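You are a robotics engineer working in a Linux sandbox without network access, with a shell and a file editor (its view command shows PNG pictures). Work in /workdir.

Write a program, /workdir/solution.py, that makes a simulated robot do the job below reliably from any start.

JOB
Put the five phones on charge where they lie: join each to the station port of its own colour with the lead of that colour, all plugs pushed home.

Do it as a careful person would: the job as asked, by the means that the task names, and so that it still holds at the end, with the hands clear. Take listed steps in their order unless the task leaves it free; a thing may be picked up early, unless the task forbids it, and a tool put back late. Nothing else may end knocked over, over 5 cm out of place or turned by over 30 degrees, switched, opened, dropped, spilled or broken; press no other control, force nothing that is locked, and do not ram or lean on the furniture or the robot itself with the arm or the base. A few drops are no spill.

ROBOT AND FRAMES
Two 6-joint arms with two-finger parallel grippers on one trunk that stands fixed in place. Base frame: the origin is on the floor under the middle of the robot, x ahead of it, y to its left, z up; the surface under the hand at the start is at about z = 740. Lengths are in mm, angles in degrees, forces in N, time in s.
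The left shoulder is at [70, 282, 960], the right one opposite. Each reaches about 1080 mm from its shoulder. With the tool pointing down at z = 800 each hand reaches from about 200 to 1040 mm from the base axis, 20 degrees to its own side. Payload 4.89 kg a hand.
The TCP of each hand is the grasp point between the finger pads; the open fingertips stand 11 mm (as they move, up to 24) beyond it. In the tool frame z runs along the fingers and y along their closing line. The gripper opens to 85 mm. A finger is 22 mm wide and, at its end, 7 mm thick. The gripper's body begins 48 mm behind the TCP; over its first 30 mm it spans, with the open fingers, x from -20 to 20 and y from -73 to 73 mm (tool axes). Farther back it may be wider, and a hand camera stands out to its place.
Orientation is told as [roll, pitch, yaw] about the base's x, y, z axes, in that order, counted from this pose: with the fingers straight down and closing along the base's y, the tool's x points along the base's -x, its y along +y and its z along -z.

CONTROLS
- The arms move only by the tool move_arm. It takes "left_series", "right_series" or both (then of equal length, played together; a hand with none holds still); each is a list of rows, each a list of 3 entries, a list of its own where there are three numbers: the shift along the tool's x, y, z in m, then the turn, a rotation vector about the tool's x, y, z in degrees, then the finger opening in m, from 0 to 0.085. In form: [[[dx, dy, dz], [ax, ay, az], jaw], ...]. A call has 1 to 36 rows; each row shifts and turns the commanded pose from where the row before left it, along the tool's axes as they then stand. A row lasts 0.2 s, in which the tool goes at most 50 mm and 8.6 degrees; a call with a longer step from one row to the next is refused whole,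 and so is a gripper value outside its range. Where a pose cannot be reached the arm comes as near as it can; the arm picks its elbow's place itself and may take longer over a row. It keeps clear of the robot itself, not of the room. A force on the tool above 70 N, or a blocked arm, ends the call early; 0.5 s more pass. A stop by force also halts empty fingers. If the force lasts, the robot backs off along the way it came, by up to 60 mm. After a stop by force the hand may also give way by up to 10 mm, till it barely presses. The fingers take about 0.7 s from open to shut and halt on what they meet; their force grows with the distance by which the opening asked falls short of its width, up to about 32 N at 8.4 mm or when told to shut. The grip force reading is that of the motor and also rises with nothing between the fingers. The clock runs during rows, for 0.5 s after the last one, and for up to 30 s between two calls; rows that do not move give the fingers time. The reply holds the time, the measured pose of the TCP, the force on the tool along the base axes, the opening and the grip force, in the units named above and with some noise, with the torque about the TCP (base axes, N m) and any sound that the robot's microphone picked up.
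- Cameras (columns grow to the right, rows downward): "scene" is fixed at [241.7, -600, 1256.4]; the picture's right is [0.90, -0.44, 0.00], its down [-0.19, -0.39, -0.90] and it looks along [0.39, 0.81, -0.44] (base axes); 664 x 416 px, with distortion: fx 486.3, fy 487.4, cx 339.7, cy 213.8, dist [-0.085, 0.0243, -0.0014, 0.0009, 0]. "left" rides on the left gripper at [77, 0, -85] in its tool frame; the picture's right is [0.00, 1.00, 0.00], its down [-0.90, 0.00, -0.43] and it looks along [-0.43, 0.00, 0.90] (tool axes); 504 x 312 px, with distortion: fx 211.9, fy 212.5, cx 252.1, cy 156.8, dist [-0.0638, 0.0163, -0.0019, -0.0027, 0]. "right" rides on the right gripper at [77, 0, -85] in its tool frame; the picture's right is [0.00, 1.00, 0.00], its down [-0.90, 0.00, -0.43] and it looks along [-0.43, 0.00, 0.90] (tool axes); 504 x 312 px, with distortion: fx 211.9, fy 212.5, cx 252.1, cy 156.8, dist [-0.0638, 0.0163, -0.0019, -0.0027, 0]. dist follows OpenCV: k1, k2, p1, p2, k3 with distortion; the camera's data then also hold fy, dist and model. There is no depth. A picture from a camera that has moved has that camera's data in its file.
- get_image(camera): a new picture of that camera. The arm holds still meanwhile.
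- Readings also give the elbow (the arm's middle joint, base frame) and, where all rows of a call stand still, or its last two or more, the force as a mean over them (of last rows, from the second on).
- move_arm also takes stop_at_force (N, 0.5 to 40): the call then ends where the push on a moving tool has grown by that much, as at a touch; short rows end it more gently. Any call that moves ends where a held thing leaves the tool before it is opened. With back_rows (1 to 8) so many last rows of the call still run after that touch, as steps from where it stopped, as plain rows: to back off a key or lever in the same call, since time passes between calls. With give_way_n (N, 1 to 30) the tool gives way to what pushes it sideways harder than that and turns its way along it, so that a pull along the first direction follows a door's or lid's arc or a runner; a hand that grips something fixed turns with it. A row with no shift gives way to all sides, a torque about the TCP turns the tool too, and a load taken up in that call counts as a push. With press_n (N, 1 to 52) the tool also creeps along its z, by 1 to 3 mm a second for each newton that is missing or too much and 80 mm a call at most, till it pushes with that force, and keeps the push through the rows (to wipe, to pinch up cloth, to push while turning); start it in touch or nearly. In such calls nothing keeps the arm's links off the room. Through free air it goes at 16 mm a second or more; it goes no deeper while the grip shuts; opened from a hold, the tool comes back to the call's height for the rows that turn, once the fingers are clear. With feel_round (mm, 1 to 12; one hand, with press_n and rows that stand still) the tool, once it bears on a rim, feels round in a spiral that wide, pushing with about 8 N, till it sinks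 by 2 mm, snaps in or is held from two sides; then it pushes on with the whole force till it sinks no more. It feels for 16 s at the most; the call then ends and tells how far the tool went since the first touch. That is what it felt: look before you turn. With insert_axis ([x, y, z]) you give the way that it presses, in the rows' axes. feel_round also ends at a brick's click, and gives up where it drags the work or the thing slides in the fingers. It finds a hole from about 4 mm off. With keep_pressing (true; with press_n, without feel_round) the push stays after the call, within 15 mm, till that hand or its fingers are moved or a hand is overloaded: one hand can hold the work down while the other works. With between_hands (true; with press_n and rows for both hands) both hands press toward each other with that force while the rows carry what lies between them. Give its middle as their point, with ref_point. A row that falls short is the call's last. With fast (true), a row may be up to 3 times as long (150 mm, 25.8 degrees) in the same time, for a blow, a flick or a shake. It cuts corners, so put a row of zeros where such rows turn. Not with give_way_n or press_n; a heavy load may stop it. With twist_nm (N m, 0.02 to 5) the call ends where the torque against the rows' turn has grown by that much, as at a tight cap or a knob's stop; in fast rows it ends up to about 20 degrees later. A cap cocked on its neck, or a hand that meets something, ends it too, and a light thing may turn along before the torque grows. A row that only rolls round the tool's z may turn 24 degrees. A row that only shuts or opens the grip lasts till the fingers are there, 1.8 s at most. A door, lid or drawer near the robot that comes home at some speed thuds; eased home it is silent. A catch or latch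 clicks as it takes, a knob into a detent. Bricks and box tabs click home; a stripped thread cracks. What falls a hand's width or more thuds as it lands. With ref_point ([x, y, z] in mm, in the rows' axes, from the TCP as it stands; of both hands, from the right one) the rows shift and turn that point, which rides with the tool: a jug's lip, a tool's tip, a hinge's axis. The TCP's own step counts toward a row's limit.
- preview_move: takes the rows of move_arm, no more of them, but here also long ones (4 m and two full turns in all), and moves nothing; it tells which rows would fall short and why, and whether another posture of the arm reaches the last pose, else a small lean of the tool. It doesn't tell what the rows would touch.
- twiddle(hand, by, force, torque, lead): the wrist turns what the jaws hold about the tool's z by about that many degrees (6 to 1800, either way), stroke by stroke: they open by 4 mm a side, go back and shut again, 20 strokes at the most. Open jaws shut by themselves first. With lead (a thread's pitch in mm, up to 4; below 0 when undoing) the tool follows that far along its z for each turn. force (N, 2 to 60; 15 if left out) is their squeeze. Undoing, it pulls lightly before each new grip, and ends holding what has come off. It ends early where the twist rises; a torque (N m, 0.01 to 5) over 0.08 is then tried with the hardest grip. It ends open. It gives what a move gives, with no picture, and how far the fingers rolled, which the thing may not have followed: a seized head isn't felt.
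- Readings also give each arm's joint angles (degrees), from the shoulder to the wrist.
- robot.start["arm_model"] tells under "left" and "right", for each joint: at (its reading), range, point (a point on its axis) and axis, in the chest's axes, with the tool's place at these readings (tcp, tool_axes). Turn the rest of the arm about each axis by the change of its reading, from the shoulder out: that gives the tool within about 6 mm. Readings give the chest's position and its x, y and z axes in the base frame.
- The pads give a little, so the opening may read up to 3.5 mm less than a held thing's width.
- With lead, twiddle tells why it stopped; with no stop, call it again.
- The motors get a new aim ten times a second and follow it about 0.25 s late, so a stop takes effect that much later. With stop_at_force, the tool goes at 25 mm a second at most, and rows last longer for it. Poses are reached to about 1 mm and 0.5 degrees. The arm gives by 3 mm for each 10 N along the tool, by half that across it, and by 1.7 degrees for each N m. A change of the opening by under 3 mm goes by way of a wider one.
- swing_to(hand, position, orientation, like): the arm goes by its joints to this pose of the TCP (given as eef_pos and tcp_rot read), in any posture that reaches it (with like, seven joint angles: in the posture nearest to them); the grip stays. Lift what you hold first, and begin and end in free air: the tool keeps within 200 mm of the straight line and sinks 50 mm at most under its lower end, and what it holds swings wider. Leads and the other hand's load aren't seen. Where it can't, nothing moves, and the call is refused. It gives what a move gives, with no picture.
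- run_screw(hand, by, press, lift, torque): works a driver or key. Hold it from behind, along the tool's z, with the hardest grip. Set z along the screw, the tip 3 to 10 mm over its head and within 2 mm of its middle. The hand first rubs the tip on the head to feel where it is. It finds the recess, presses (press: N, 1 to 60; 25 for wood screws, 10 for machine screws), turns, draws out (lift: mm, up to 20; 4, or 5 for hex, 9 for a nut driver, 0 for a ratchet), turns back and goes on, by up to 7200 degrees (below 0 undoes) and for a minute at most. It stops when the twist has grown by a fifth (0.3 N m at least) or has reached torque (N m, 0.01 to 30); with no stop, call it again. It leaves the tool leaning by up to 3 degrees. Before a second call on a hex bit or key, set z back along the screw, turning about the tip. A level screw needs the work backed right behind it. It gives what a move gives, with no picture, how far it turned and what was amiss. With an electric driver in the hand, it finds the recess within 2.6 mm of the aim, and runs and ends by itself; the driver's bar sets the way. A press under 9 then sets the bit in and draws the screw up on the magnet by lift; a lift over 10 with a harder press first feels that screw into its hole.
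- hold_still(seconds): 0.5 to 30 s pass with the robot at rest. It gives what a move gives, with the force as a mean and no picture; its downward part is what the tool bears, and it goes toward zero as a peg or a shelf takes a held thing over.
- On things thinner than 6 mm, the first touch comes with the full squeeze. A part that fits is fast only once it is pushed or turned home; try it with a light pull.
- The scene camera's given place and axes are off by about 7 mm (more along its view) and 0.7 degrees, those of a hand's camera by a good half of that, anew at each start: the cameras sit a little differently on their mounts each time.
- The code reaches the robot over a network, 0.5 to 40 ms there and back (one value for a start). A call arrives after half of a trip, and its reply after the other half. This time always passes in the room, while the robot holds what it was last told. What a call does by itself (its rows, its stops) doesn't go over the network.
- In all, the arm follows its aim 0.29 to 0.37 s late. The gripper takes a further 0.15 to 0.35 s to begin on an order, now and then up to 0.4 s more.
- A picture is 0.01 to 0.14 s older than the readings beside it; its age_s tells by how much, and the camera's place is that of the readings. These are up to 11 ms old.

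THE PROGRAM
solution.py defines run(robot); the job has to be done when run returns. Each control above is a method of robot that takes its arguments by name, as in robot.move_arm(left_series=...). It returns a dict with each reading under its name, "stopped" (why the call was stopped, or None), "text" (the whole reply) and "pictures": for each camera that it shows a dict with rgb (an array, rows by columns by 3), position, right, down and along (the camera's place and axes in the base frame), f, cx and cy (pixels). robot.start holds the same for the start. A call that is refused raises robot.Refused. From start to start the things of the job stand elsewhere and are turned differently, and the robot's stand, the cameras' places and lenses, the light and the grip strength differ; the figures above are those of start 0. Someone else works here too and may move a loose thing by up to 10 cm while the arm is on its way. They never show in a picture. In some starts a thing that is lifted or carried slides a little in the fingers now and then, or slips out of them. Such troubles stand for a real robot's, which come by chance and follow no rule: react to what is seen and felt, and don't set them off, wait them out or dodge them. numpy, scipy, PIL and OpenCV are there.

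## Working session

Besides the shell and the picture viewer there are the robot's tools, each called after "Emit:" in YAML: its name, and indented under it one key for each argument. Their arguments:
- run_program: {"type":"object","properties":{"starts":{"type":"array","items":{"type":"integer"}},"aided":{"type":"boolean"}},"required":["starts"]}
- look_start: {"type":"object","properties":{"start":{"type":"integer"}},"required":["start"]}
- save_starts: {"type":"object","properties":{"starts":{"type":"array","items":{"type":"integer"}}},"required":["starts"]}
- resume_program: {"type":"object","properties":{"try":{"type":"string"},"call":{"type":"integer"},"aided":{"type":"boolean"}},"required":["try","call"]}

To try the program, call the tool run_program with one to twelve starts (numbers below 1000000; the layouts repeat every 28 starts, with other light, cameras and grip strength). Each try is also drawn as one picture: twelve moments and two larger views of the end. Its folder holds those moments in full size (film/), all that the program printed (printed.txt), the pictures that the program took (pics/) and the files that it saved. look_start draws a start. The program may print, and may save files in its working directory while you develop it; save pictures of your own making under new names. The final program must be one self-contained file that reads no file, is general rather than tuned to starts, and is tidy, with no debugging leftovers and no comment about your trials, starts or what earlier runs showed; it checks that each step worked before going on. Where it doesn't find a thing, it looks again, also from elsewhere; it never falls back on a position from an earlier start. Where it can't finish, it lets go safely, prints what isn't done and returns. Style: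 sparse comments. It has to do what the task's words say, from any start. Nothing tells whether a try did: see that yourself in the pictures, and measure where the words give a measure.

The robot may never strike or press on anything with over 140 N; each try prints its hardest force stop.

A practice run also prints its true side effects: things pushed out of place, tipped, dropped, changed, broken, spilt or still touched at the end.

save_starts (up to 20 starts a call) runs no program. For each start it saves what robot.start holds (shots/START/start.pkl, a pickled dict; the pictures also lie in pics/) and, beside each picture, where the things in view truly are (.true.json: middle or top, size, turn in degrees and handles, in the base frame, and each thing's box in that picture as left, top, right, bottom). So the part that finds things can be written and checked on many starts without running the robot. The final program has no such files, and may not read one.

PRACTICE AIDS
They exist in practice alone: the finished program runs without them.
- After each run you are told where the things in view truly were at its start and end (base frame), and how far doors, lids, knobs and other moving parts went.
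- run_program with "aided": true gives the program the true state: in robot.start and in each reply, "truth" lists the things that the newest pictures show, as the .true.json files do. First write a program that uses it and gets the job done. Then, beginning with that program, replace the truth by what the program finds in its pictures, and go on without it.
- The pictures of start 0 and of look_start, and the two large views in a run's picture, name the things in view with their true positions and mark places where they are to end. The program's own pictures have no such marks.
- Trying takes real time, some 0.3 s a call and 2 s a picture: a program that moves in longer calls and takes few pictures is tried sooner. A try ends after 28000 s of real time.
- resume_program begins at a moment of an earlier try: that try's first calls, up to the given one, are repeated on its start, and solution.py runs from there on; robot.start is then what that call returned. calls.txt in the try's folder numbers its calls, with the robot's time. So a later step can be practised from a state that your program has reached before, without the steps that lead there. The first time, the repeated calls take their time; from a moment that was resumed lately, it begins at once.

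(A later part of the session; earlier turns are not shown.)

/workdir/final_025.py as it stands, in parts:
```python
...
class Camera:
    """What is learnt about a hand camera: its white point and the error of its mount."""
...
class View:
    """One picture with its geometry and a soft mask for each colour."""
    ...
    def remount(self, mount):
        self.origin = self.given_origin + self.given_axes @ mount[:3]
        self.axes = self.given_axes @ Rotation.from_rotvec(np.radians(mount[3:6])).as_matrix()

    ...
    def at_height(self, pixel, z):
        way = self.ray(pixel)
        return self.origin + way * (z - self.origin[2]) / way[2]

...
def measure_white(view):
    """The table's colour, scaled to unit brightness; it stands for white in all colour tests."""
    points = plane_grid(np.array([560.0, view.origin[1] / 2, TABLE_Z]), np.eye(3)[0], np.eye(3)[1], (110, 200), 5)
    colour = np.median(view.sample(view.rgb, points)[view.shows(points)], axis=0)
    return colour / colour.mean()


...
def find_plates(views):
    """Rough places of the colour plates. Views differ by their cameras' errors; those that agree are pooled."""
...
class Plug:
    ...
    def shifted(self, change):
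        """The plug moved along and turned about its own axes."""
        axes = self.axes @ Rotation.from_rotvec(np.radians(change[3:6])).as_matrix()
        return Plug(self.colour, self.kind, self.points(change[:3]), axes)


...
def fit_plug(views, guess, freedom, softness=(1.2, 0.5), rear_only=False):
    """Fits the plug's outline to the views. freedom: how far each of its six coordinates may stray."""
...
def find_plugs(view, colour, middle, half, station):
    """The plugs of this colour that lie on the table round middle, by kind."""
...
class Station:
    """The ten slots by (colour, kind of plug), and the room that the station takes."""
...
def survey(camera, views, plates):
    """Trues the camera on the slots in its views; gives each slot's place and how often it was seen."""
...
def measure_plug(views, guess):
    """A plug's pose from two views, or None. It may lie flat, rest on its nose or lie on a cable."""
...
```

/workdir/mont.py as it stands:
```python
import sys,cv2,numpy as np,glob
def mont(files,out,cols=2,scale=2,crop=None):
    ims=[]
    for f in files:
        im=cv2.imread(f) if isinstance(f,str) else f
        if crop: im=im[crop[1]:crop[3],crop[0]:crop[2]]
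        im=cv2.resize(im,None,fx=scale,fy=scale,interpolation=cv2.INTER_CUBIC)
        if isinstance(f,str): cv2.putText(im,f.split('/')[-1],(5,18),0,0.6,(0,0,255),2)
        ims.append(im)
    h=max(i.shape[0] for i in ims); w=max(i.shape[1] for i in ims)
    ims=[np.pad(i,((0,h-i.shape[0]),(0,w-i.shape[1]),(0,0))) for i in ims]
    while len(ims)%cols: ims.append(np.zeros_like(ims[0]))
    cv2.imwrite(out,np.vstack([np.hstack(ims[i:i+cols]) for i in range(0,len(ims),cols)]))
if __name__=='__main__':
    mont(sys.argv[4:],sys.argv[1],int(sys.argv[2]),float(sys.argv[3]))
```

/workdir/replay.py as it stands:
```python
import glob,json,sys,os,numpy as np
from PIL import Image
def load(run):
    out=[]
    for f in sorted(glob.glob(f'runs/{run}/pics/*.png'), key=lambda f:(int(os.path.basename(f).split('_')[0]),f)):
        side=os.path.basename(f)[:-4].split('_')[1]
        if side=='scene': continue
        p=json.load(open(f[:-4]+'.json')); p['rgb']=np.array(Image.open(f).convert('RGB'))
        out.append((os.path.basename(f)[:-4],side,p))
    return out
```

View /workdir/v/chk26b.png

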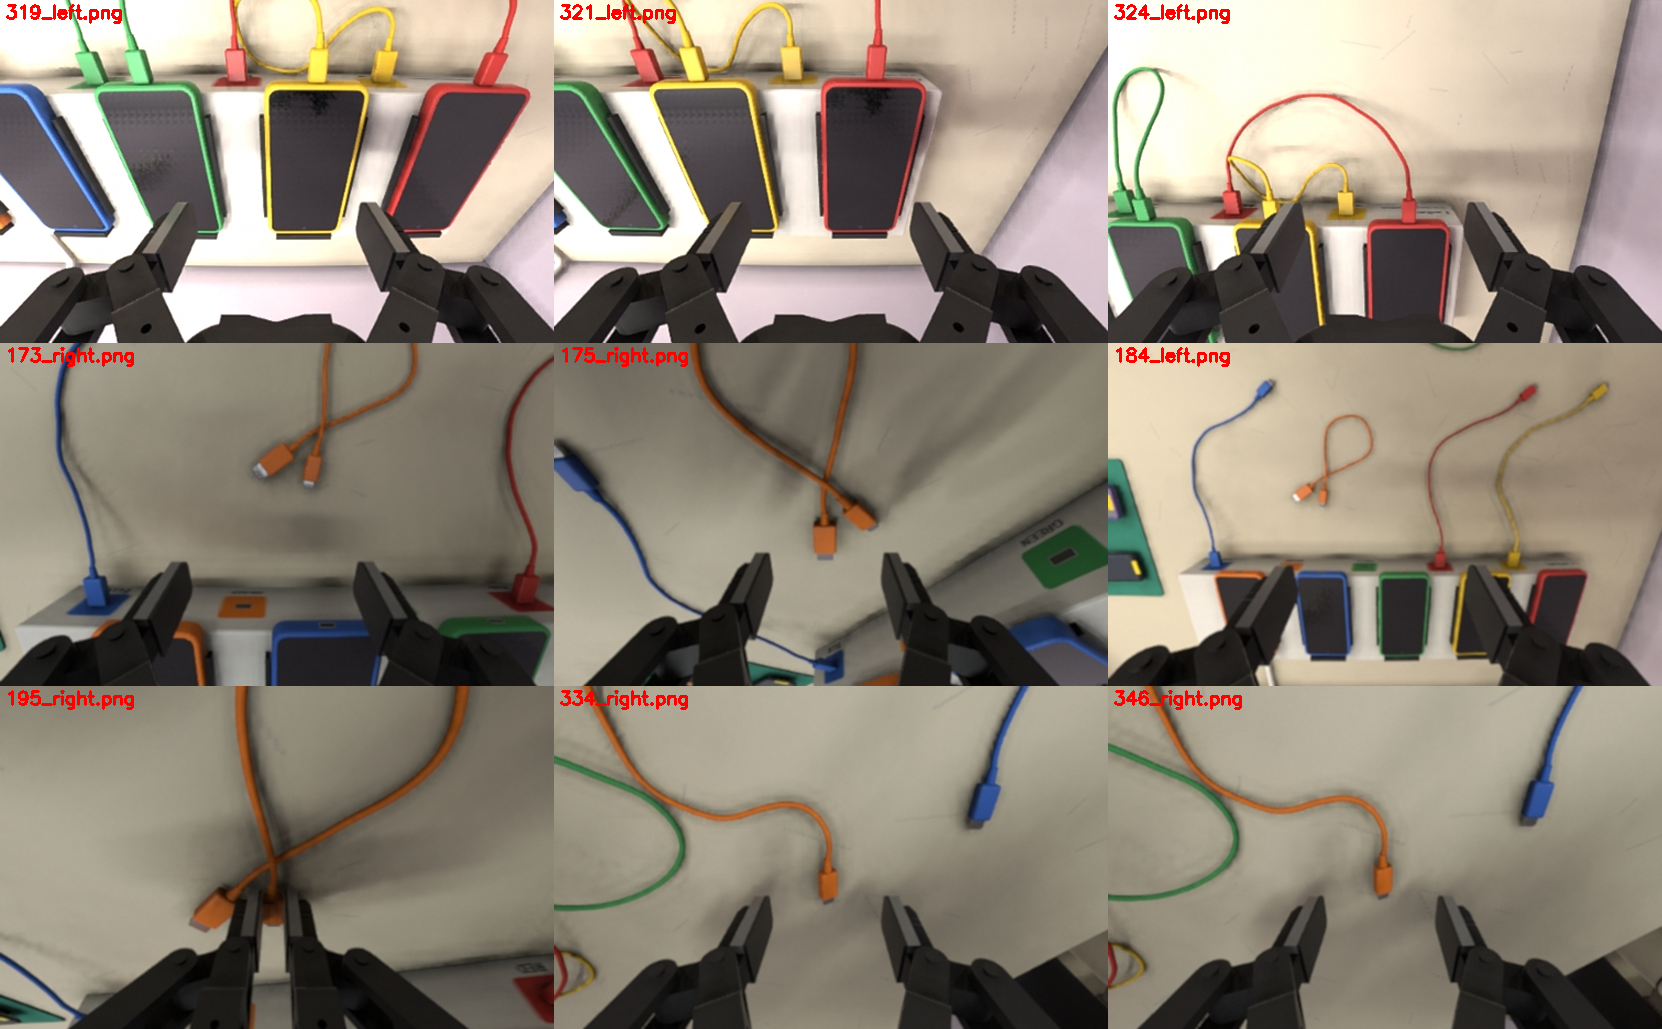

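```bash
cd /workdir && cat src/e_grasp.py; grep -n "EMPTY\|SHAPES =\|Shape(" src/*.py | head -20; cat build.py
```

```text
FINGER_HALF, FINGER_THICKNESS, FINGER_REACH = 11.0, 7.0, 24.0
GRIP_BEHIND = {"wide": 8.0, "small": 3.5}
GRIP_LEANS = {"wide": (10, 15), "small": (4, 10, 15)}
STEEPEST = 24.0


class Grasp:
    """A way to take a plug: lean of the tool, how far the fingers stay behind the body's front, room beside it."""

    def __init__(self, plug, lean, behind, room, reverse=False, fit_to_insert=False):
        self.plug, self.options = plug, (lean, behind, room, reverse, fit_to_insert)
        self.fit_to_insert = fit_to_insert and abs(plug.pitch) < STEEPEST
        self.pitch = plug.pitch if self.fit_to_insert else 0.0
        roll = np.radians(plug.roll)
        self.span = plug.shape.width * abs(np.cos(roll)) + plug.shape.thickness * abs(np.sin(roll))
        self.opening = self.span + 2 * room
        self.axes = tool_axes(plug.heading + 180 * reverse, lean + self.pitch)
        self.flat = turn("z", plug.heading)
        self.frame = self.flat @ turn("y", -self.pitch)
        corners = np.array([[x, 0, FINGER_REACH] for x in (-FINGER_HALF, FINGER_HALF)]) @ self.axes.T
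        ahead, _, heights = (corners @ self.frame).T
        front = plug.shape.length / 2 * np.cos(np.radians(plug.pitch - self.pitch)) - behind
        self.stretch = (front - np.ptp(ahead), front)
        self.position = plug.middle + self.frame @ [front - ahead.max(), 0, -4.5 - heights.min()]
        self.position[2] = max(self.position[2], TABLE_Z + 0.8 - corners[:, 2].min())

    def renewed(self, plug):
        return Grasp(plug, *self.options)

    def above(self, distance):
        return self.position - self.axes[:, 2] * distance

    def clearance(self, station):
        points = gripper_points(self.opening) @ self.axes.T
        return min(station.clearance(self.above(distance) + points) for distance in (0, 12, 24, 36))

    def clutter(self, view, station):
        """Area (mm2) of lead that lies where the fingers go down and shut, in a view from straight above."""
        plug = self.plug
        along = np.arange(self.stretch[0] - 1.5, self.stretch[1] + 1.5, 0.5)
        side = np.arange(-self.opening / 2 - FINGER_THICKNESS - 0.5, self.opening / 2 + FINGER_THICKNESS + 0.6, 0.5)
        grid = plug.middle + along[:, None, None] * self.flat[:, 0] + side[None, :, None] * self.flat[:, 1]
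        foreign = sum(view.sample(view.mask(colour), grid) for colour in HUES if colour != plug.colour)
        own = view.sample(view.mask(plug.colour), grid) * (np.abs(side) > self.span / 2 + 2.5)
        return float((((foreign + own) > 0.6) & ~station.hides(view, grid)).sum() * 0.25)


def plan_grasp(arm, plug, view, station):
    """The best grasp and the clutter in its way. One that is not fit to insert only serves to lay the plug better."""
    choices = []
    for reverse in (False, True):
        if not arm.can_turn(plug.middle, wrap(plug.heading + 180 * reverse)):
            continue
        for room in (4.5, 2.5):
            for lean in () if reverse else GRIP_LEANS.get(plug.kind, ()):
                for more in (0, 3):
                    grasp = Grasp(plug, lean, GRIP_BEHIND[plug.kind] + more, room, fit_to_insert=True)
                    choices.append((0.1 * lean + 0.3 * more + (room < 4), grasp))
            for lean in (0, 15, 30, 42, -15):
                for behind in (2, -8, 10, 16, plug.shape.length + 1):
                    cost = 14 + 0.1 * abs(lean) + 0.35 * abs(behind - 2) + (room < 4) + 2 * reverse
                    choices.append((cost, Grasp(plug, lean, behind, room, reverse)))
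    best = (np.inf, None, 0.0)
    for cost, grasp in sorted(choices, key=lambda choice: choice[0]):
        if cost >= best[0]:
            break
        if not all(arm.reaches(grasp.above(height), grasp.axes) for height in (0, 85)):
            continue
        clutter = grasp.clutter(view, station)
        if cost + 1.5 * clutter < best[0] and grasp.clearance(station) > 2.0:
            best = (cost + 1.5 * clutter, grasp, clutter)
    return best[1:]


def measure_plug(views, guess):
    """A plug's pose from two views, or None. It may lie flat, rest on its nose or lie on a cable."""
    plug = fit_plug(views, guess, LOOSE)
    log("close", plug, "over %.1f" % (plug.over_table if plug else 0))  #DBG
    if plug is None or plug.misfit > 0.12 or plug.over_table < -5.0:
        return None
    if plug.over_table > 2.0 or abs(plug.roll) > 15:
        return plug
    flat = lying(plug.colour, plug.kind, plug.middle, plug.heading)
    if abs(plug.pitch) < 5.5 or plug.middle[2] < flat.middle[2] + 0.3:
        return fit_plug(views, flat, FLAT, (0.5,))
    plug = flat.shifted([0, 0, 0, 0, -plug.pitch, 0])
    plug.middle[2] -= plug.over_table
    return plug


def seating_gap(view, home):
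    """How far a plug stands out from its seated place, or None if it is not in its slot."""
    shape = home.shape
    widest = shape.nose + (1 if home.kind == "wide" else 20)
    strips = np.array([[[x, sign * (shape.width / 2 - 2), shape.thickness / 2] for sign in (-1, 0, 1)]
                       for x in np.arange(-shape.length / 2 - widest - 5, shape.length / 2 - 6, 0.5)])
    filled = view.sample(view.mask(home.colour), home.points(strips)).min(1) > 0.4
    runs = np.flatnonzero(np.convolve(filled, np.ones(20), "valid") > 17)
    if not len(runs):
        return None
    guess = home.shifted([strips[runs[0], 0, 0] + 1.5 + shape.length / 2, 0, 0, 0, 0, 0])
    plug = fit_plug([view], guess, (5, 2, 0, 0, 0, 0), rear_only=True)
    if plug is None:
        return None
    offset = (plug.middle - home.middle) @ home.axes
    log("    gap", home.colour, home.kind, offset, "%.3f" % plug.misfit)  #DBG
    return -offset[0] if -offset[0] < widest and abs(offset[1]) < 3.5 else None


class Hold:
    """A plug's pose in the tool frame; it is sound if known well enough to find a slot."""

    def __init__(self, arm, plug, sound):
        self.arm, self.key, self.shape, self.sound = arm, (plug.colour, plug.kind), plug.shape, sound
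        self.middle, self.axes = arm.axes.T @ (plug.middle - arm.position), arm.axes.T @ plug.axes
        self.width = arm.width
        self.forward = abs(wrap(yaw_of(arm.axes) - plug.heading)) < 90

    def plug(self):
        return Plug(*self.key, self.arm.position + self.arm.axes @ self.middle, self.arm.axes @ self.axes)

    def pose(self, middle, heading):
        """The hand's pose that brings the plug there, level."""
        axes = turn("z", heading) @ self.axes.T
        return middle - axes @ self.middle, axes

    def lost(self):
        return self.arm.width < (self.width - 2.5 if self.width > 7 else EMPTY)
src/b_plug.py:20:SHAPES = {"wide": Shape(25.0, 15.6, 8.3, 9.5, 12.0, 4.5), "small": Shape(21.0, 12.0, 8.3, 7.0, 8.4, 2.6)}
src/b_plug.py:21:CABLE = Shape(26.0, 4.0, 4.0, 0.0, 0.0, 0.0)
src/c_arm.py:8:OPEN, EMPTY = 85.0, 0.7
src/e_grasp.py:130:        return self.arm.width < (self.width - 2.5 if self.width > 7 else EMPTY)
src/f_job.py:264:            if EMPTY < arm.width < grasp.plug.shape.width + 2.5:
src/f_job.py:282:        if arm.width > EMPTY:
import sys
parts=['a_head','dbg','b_plug','c_arm','d_survey']+sys.argv[1:]
open('solution.py','w').write(''.join(open(f'src/{p}.py').read() for p in parts))
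```

```bash
cd /workdir && cat src/b_plug.py | sed -n 1,175p
```

```text
class Shape:
    """A plug about the middle of its body: x to the nose, y across, z through its thickness."""

    def __init__(self, length, width, thickness, nose, nose_width, nose_thickness):
        self.length, self.width, self.thickness, self.nose = length, width, thickness, nose
        self.tip = length / 2 + nose
        signs = np.array([[a, b, c] for a in (-1, 1) for b in (-1, 1) for c in (-1, 1)], float)
        core = signs * (np.array([length, width, thickness]) / 2 - 1.3)
        bulges = np.vstack([np.eye(3), (1 - np.eye(3)) * 0.707]) * 1.3
        self.body = (core[:, None] + signs[:, None] * bulges).reshape(-1, 3)
        self.metal = signs * [nose / 2, nose_width / 2, nose_thickness / 2] + [self.tip - nose / 2, 0, 0]
        ring = np.array([[0, np.cos(a), np.sin(a)] for a in np.arange(10) * np.pi / 5])
        self.collar = np.vstack([ring * 2.5 - [length / 2, 0, 0], ring * 2.4 - [length / 2 + 10, 0, 0]])
        self.tail = np.vstack([ring * 3.5 - [length / 2 + 10, 0, 0], ring * 9 - [length / 2 + 22, 0, 0]])
        self.front = np.array([[x, y, thickness / 2] for x in (8 - length / 2, 45) for y in (-25, 25)])


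SHAPES = {"wide": Shape(25.0, 15.6, 8.3, 9.5, 12.0, 4.5), "small": Shape(21.0, 12.0, 8.3, 7.0, 8.4, 2.6)}
CABLE = Shape(26.0, 4.0, 4.0, 0.0, 0.0, 0.0)
OTHER_END = {"wide": "small", "small": "wide", "cable": "wide"}
COLOUR_BLEED = 0.4


class Plug:
    """The pose of a wide or small plug, or of a piece of cable that is handled like one."""

    def __init__(self, colour, kind, middle, axes):
        self.colour, self.kind, self.shape = colour, kind, SHAPES.get(kind, CABLE)
        self.middle, self.axes = np.array(middle, float), axes
        self.misfit = self.swelling = 0.0

    @property
    def mismatch(self):
        """The misfit of its outline, and more if that had to swell or shrink (in pixels) to fit."""
        return self.misfit + 0.02 * (self.swelling - 0.2) ** 2

    @property
    def heading(self):
        return float(np.degrees(np.arctan2(self.axes[1, 0], self.axes[0, 0])))

    @property
    def pitch(self):
        return float(np.degrees(np.arcsin(np.clip(self.axes[2, 0], -1, 1))))

    @property
    def roll(self):
        return float(wrap(2 * np.degrees(np.arctan2(self.axes[2, 1], self.axes[2, 2]))) / 2)

    @property
    def over_table(self):
        return float(self.points(np.vstack([self.shape.body, self.shape.metal]))[:, 2].min() - TABLE_Z)

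    def points(self, local):
        return self.middle + np.asarray(local, float) @ self.axes.T

    def shifted(self, change):
        """The plug moved along and turned about its own axes."""
        axes = self.axes @ Rotation.from_rotvec(np.radians(change[3:6])).as_matrix()
        return Plug(self.colour, self.kind, self.points(change[:3]), axes)
    def __repr__(self):  #DBG
        return f"<{self.colour} {self.kind} {self.middle.round(1)} h{self.heading:.1f} p{self.pitch:.1f} r{self.roll:.1f} m{self.misfit:.3f}>"  #DBG


def outline_distance(corners, pixels):
    """Signed distance of pixels from the convex outline of the projected corners."""
    hull = corners[cv2.convexHull(corners.astype(np.float32), returnPoints=False)[:, 0]]
    edges = np.roll(hull, -1, 0) - hull
    normals = edges[:, ::-1] * [1, -1] / np.maximum(np.linalg.norm(edges, axis=1, keepdims=True), 1e-9)
    return (pixels @ normals.T - (hull * normals).sum(1)).max(1)


def silhouette(view, plug, pixels):
    shape = plug.shape
    distance = np.minimum(*(outline_distance(view.project(plug.points(part)), pixels)
                            for part in (shape.body, shape.collar)))
    if (view.origin - plug.middle) @ plug.axes[:, 0] > shape.length / 2:
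        distance = np.maximum(distance, -outline_distance(view.project(plug.points(shape.metal)), pixels))
    return distance


def evidence(view, plug, reach, rear_only=False):
    """The pixels round a plug that tell of its outline, with their mask values and weights."""
    shape = plug.shape
    uv = view.project(plug.points(np.vstack([shape.body, shape.collar])))
    pad = reach * view.picture["f"] / norm(plug.middle - view.origin) + 1.5
    low = np.maximum(uv.min(0) - pad, 0).astype(int)
    high = np.minimum(uv.max(0) + pad + 1, view.rgb.shape[1::-1]).astype(int)
    if (high - low < 4).any():
        return None
    stride = 1 + int((high - low).max() // 70)
    rows, columns = (a.ravel() for a in np.mgrid[low[1]:high[1]:stride, low[0]:high[0]:stride])
    pixels = np.stack([columns, rows], -1).astype(float)
    distance = silhouette(view, plug, pixels)
    keep = (distance < pad) & ((outline_distance(view.project(plug.points(shape.tail)), pixels) > 0) | (distance < 0))
    if rear_only:
        keep &= outline_distance(view.project(plug.points(shape.front)), pixels) > 0
    rows, columns = rows[keep], columns[keep]
    others = sum(view.mask(colour)[rows, columns] for colour in HUES if colour != plug.colour)
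    return pixels[keep], view.mask(plug.colour)[rows, columns], np.clip(1 - 1.5 * others, 0.25, 1)


def fit_plug(views, guess, freedom, softness=(1.2, 0.5), rear_only=False):
    """Fits the plug's outline to the views. freedom: how far each of its six coordinates may stray."""
    freedom = np.array(freedom, float)
    free = np.flatnonzero(freedom)
    values, plug = np.zeros(len(free) + 1), guess

    def posed(values):
        change = np.zeros(6)
        change[free] = values[:-1]
        return guess.shifted(change)

    for soft in softness:
        data = [(view, found) for view in views for found in [evidence(view, plug, 3 * soft + 1, rear_only)] if found]
        if not data:
            return None

        def errors(values):
            candidate = posed(values)
            parts = [values / np.append(freedom[free], 0.15) * 0.5]
            for view, (pixels, seen, weights) in data:
                distance = silhouette(view, candidate, pixels) - COLOUR_BLEED - values[-1]
                parts.append((0.5 - 0.5 * np.tanh(distance / (2 * soft * 0.7)) - seen) * weights)
            return np.concatenate(parts)

        def slopes(values):
            here = errors(values)
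            return np.stack([(errors(values + step) - here) / 0.02 for step in np.eye(len(values)) * 0.02], 1)

        values = least_squares(errors, values, slopes, loss="soft_l1", f_scale=0.3, max_nfev=14, ftol=1e-4).x
        plug = posed(values)
    area = sum((silhouette(view, plug, found[0]) < 0).sum() for view, found in data)
    plug.swelling = float(values[-1])
    plug.misfit = float((errors(values)[len(values):] ** 2).sum() / max(area, 1))
    return plug


def lying(colour, kind, place, heading):
    height = SHAPES.get(kind, CABLE).thickness / 2
    return Plug(colour, kind, [place[0], place[1], TABLE_Z + height], turn("z", heading))


def table_grid(middle, half, height, step=1.0):
    return plane_grid(np.array([middle[0], middle[1], TABLE_Z + height]), np.eye(3)[0], np.eye(3)[1], half, step)


FLAT = (10, 10, 0, 0, 0, 30)
LOOSE = (5, 5, 1.5, 5, 3, 15)


def find_plugs(view, colour, middle, half, station):
    """The plugs of this colour that lie on the table round middle, by kind."""
    grid = table_grid(middle, half, 5)
    mask = view.sample(view.mask(colour), grid) > 0.45
    mask[mask] = ~station.hides(view, grid[mask])
    depth = cv2.distanceTransform(mask.astype(np.uint8), cv2.DIST_L2, 5)
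    labels, count = ndimage.label(depth >= 4.0)
    found, ring = {}, np.arange(0, 360, 20.0)
    for label in range(1, count + 1):
        core = labels == label
        if core.sum() < 12 or depth[core].max() > 16:
            continue
        place = np.average(grid[core], 0, depth[core] - 3.8)
        heading = ring[np.argmin([rough_score(view, lying(colour, "small", place, angle)) for angle in ring])]
        guesses = [lying(colour, kind, place, heading + back) for kind in SHAPES for back in (0, 180)]
        fits = [fit_plug([view], guess, FLAT) for guess in guesses]
        fits = [plug for plug in fits if plug is not None and view.shows(plug.points(plug.shape.body), 1).all()]
        best = min(fits, key=lambda plug: plug.mismatch, default=None)
        log("    spot", best)  #DBG
        if best is not None and best.mismatch < (found[best.kind].mismatch if best.kind in found else 0.18):
            found[best.kind] = best
    return found
```

```bash
cd /workdir && cat > r5.py <<'E'
import numpy as np,cv2
from replay import load
import final_025 as S
np.set_printoptions(precision=1,suppress=True,linewidth=200)
P=load('026_start7011'); print([x[0] for x in P[:4]])
st=[(s,p) for _,s,p in P[:2]]; Q=P[2:]
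cams={s:S.Camera() for s in S.HANDS}
for s in cams: cams[s].white=S.measure_white(S.View(dict(st)[s],cams[s]))
V={n:S.View(p,cams[s]) for n,s,p in Q}; L=list(V.values())
plates=S.find_plates(L[:2]); k=next(i for i in range(len(Q)) if Q[i][1]=='left'==Q[i+1][1])
slots={}
for j,s in enumerate(S.HANDS):
    slots.update({key:p for key,(p,c) in S.survey(cams[s],L[k+7*j:k+7*j+7],plates).items()})
for v in L: v.remount(v.camera.mount)
station=S.Station(slots)
def show(p): return None if p is None else f"<{p.kind} {p.middle} h{p.heading:.1f} p{p.pitch:.1f} r{p.roll:.1f} m{p.misfit:.3f} sw{p.swelling:.2f} over{p.over_table:.1f}>"
def num(n): return V[next(k for k in V if int(str(k)[:3])==n)]
for a,b,kind in ((332,334,'small'),(344,346,'small'),(173,175,'wide'),(187,189,'small'),(400,404,'small')):
    o,c=num(a),num(b)
    place=o.at_height([252,130],743)
    pl=S.find_plugs(o,'orange',place,(120,220),station)
    print(a,{k:show(p) for k,p in pl.items()})
    if kind in pl:
        g=pl[kind]
        print('   loose',show(S.fit_plug([o,c],g,S.LOOSE))); print('   meas ',show(S.measure_plug([o,c],g)))
        for r in (45,-45,90):
            h=g.shifted([0,0,0,r,0,0]); h.middle[2]-=h.over_table
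            print('   roll',r,show(S.fit_plug([o,c],h,(5,5,1.5,15,3,15))))
E
python3 r5.py; B=runs/026_start7011/pics; python3 - <<'E'
from mont import mont
B='runs/026_start7011/pics/'
mont([B+n for n in('334_right.png','346_right.png','175_right.png','404_right.png')],'v/z.png',4,4,(200,120,310,230))
E
```

```text
['000_left', '000_right', '002_left', '004_right']
332 {'small': '<small [630.9   8.3 744.1] h132.0 p0.0 r0.0 m0.022 sw0.60 over0.0>'}
   loose <small [630.4   8.3 747.3] h132.3 p6.0 r-28.3 m0.040 sw0.05 over0.3>
   meas  <small [630.4   8.3 747.3] h132.3 p6.0 r-28.3 m0.040 sw0.05 over0.3>
   roll 45 <small [630.5   8.3 746.3] h131.2 p12.8 r52.8 m0.046 sw0.30 over-2.3>
   roll -45 <small [630.4   8.2 747.3] h132.3 p7.3 r-34.2 m0.039 sw0.06 over-0.1>
   roll 90 <small [630.5   8.4 746.2] h131.1 p13.7 r53.2 m0.047 sw0.31 over-2.5>
344 {'small': '<small [630.    7.9 744.1] h133.0 p0.0 r0.0 m0.021 sw0.65 over0.0>'}
   loose <small [629.4   7.5 747.6] h133.3 p1.0 r-17.4 m0.046 sw0.10 over2.1>
   meas  <small [629.4   7.5 747.6] h133.3 p1.0 r-17.4 m0.046 sw0.10 over2.1>
   roll 45 <small [629.5   7.7 747. ] h132.2 p3.8 r43.7 m0.056 sw0.12 over-0.2>
   roll -45 <small [629.3   7.6 747.6] h133.3 p0.8 r-28.8 m0.042 sw0.03 over1.5>
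   roll 90 <small [629.3   7.6 747.5] h133.3 p1.3 r-29.1 m0.042 sw0.03 over1.3>
173 {'wide': '<wide [749.9 -51.4 744.1] h-54.2 p0.0 r0.0 m0.015 sw0.51 over0.0>', 'small': '<small [756.6 -22.2 744.1] h-11.4 p0.0 r0.0 m0.016 sw0.32 over0.0>'}
   loose <wide [749.5 -51.6 746.2] h-54.5 p-0.0 r0.9 m0.023 sw0.25 over1.9>
   meas  <wide [750.  -52.2 744.1] h-54.5 p0.0 r0.0 m0.043 sw0.45 over0.0>
   roll 45 <wide [749.5 -51.5 746.4] h-54.6 p-0.9 r3.1 m0.024 sw0.24 over1.7>
   roll -45 <wide [749.5 -51.6 746.4] h-54.6 p-1.1 r0.4 m0.022 sw0.25 over2.0>
   roll 90 <wide [749.6 -51.5 746.3] h-54.6 p-0.8 r3.1 m0.024 sw0.25 over1.7>
187 {'wide': '<wide [750.  -51.9 744.1] h-54.9 p0.0 r0.0 m0.012 sw0.51 over0.0>', 'small': '<small [756.7 -22.2 744.1] h-11.4 p0.0 r0.0 m0.012 sw0.43 over0.0>'}
   loose <small [756.7 -22.2 744.8] h-11.5 p-1.2 r0.5 m0.018 sw0.28 over0.5>
   meas  <small [757.  -22.3 744.1] h-11.5 p0.0 r0.0 m0.021 sw0.30 over0.0>
   roll 45 <small [756.9 -22.5 743.8] h-12.1 p4.5 r52.4 m0.031 sw0.18 over-3.7>
   roll -45 <small [756.9 -22.2 743.6] h-10.9 p4.3 r-58.9 m0.033 sw0.34 over-3.9>
   roll 90 <small [756.9 -22.2 743.5] h-10.9 p4.4 r-59.0 m0.033 sw0.35 over-3.9>
400 {'wide': '<wide [485.  -53.9 744.1] h75.6 p0.0 r0.0 m0.043 sw0.21 over0.0>'}
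```

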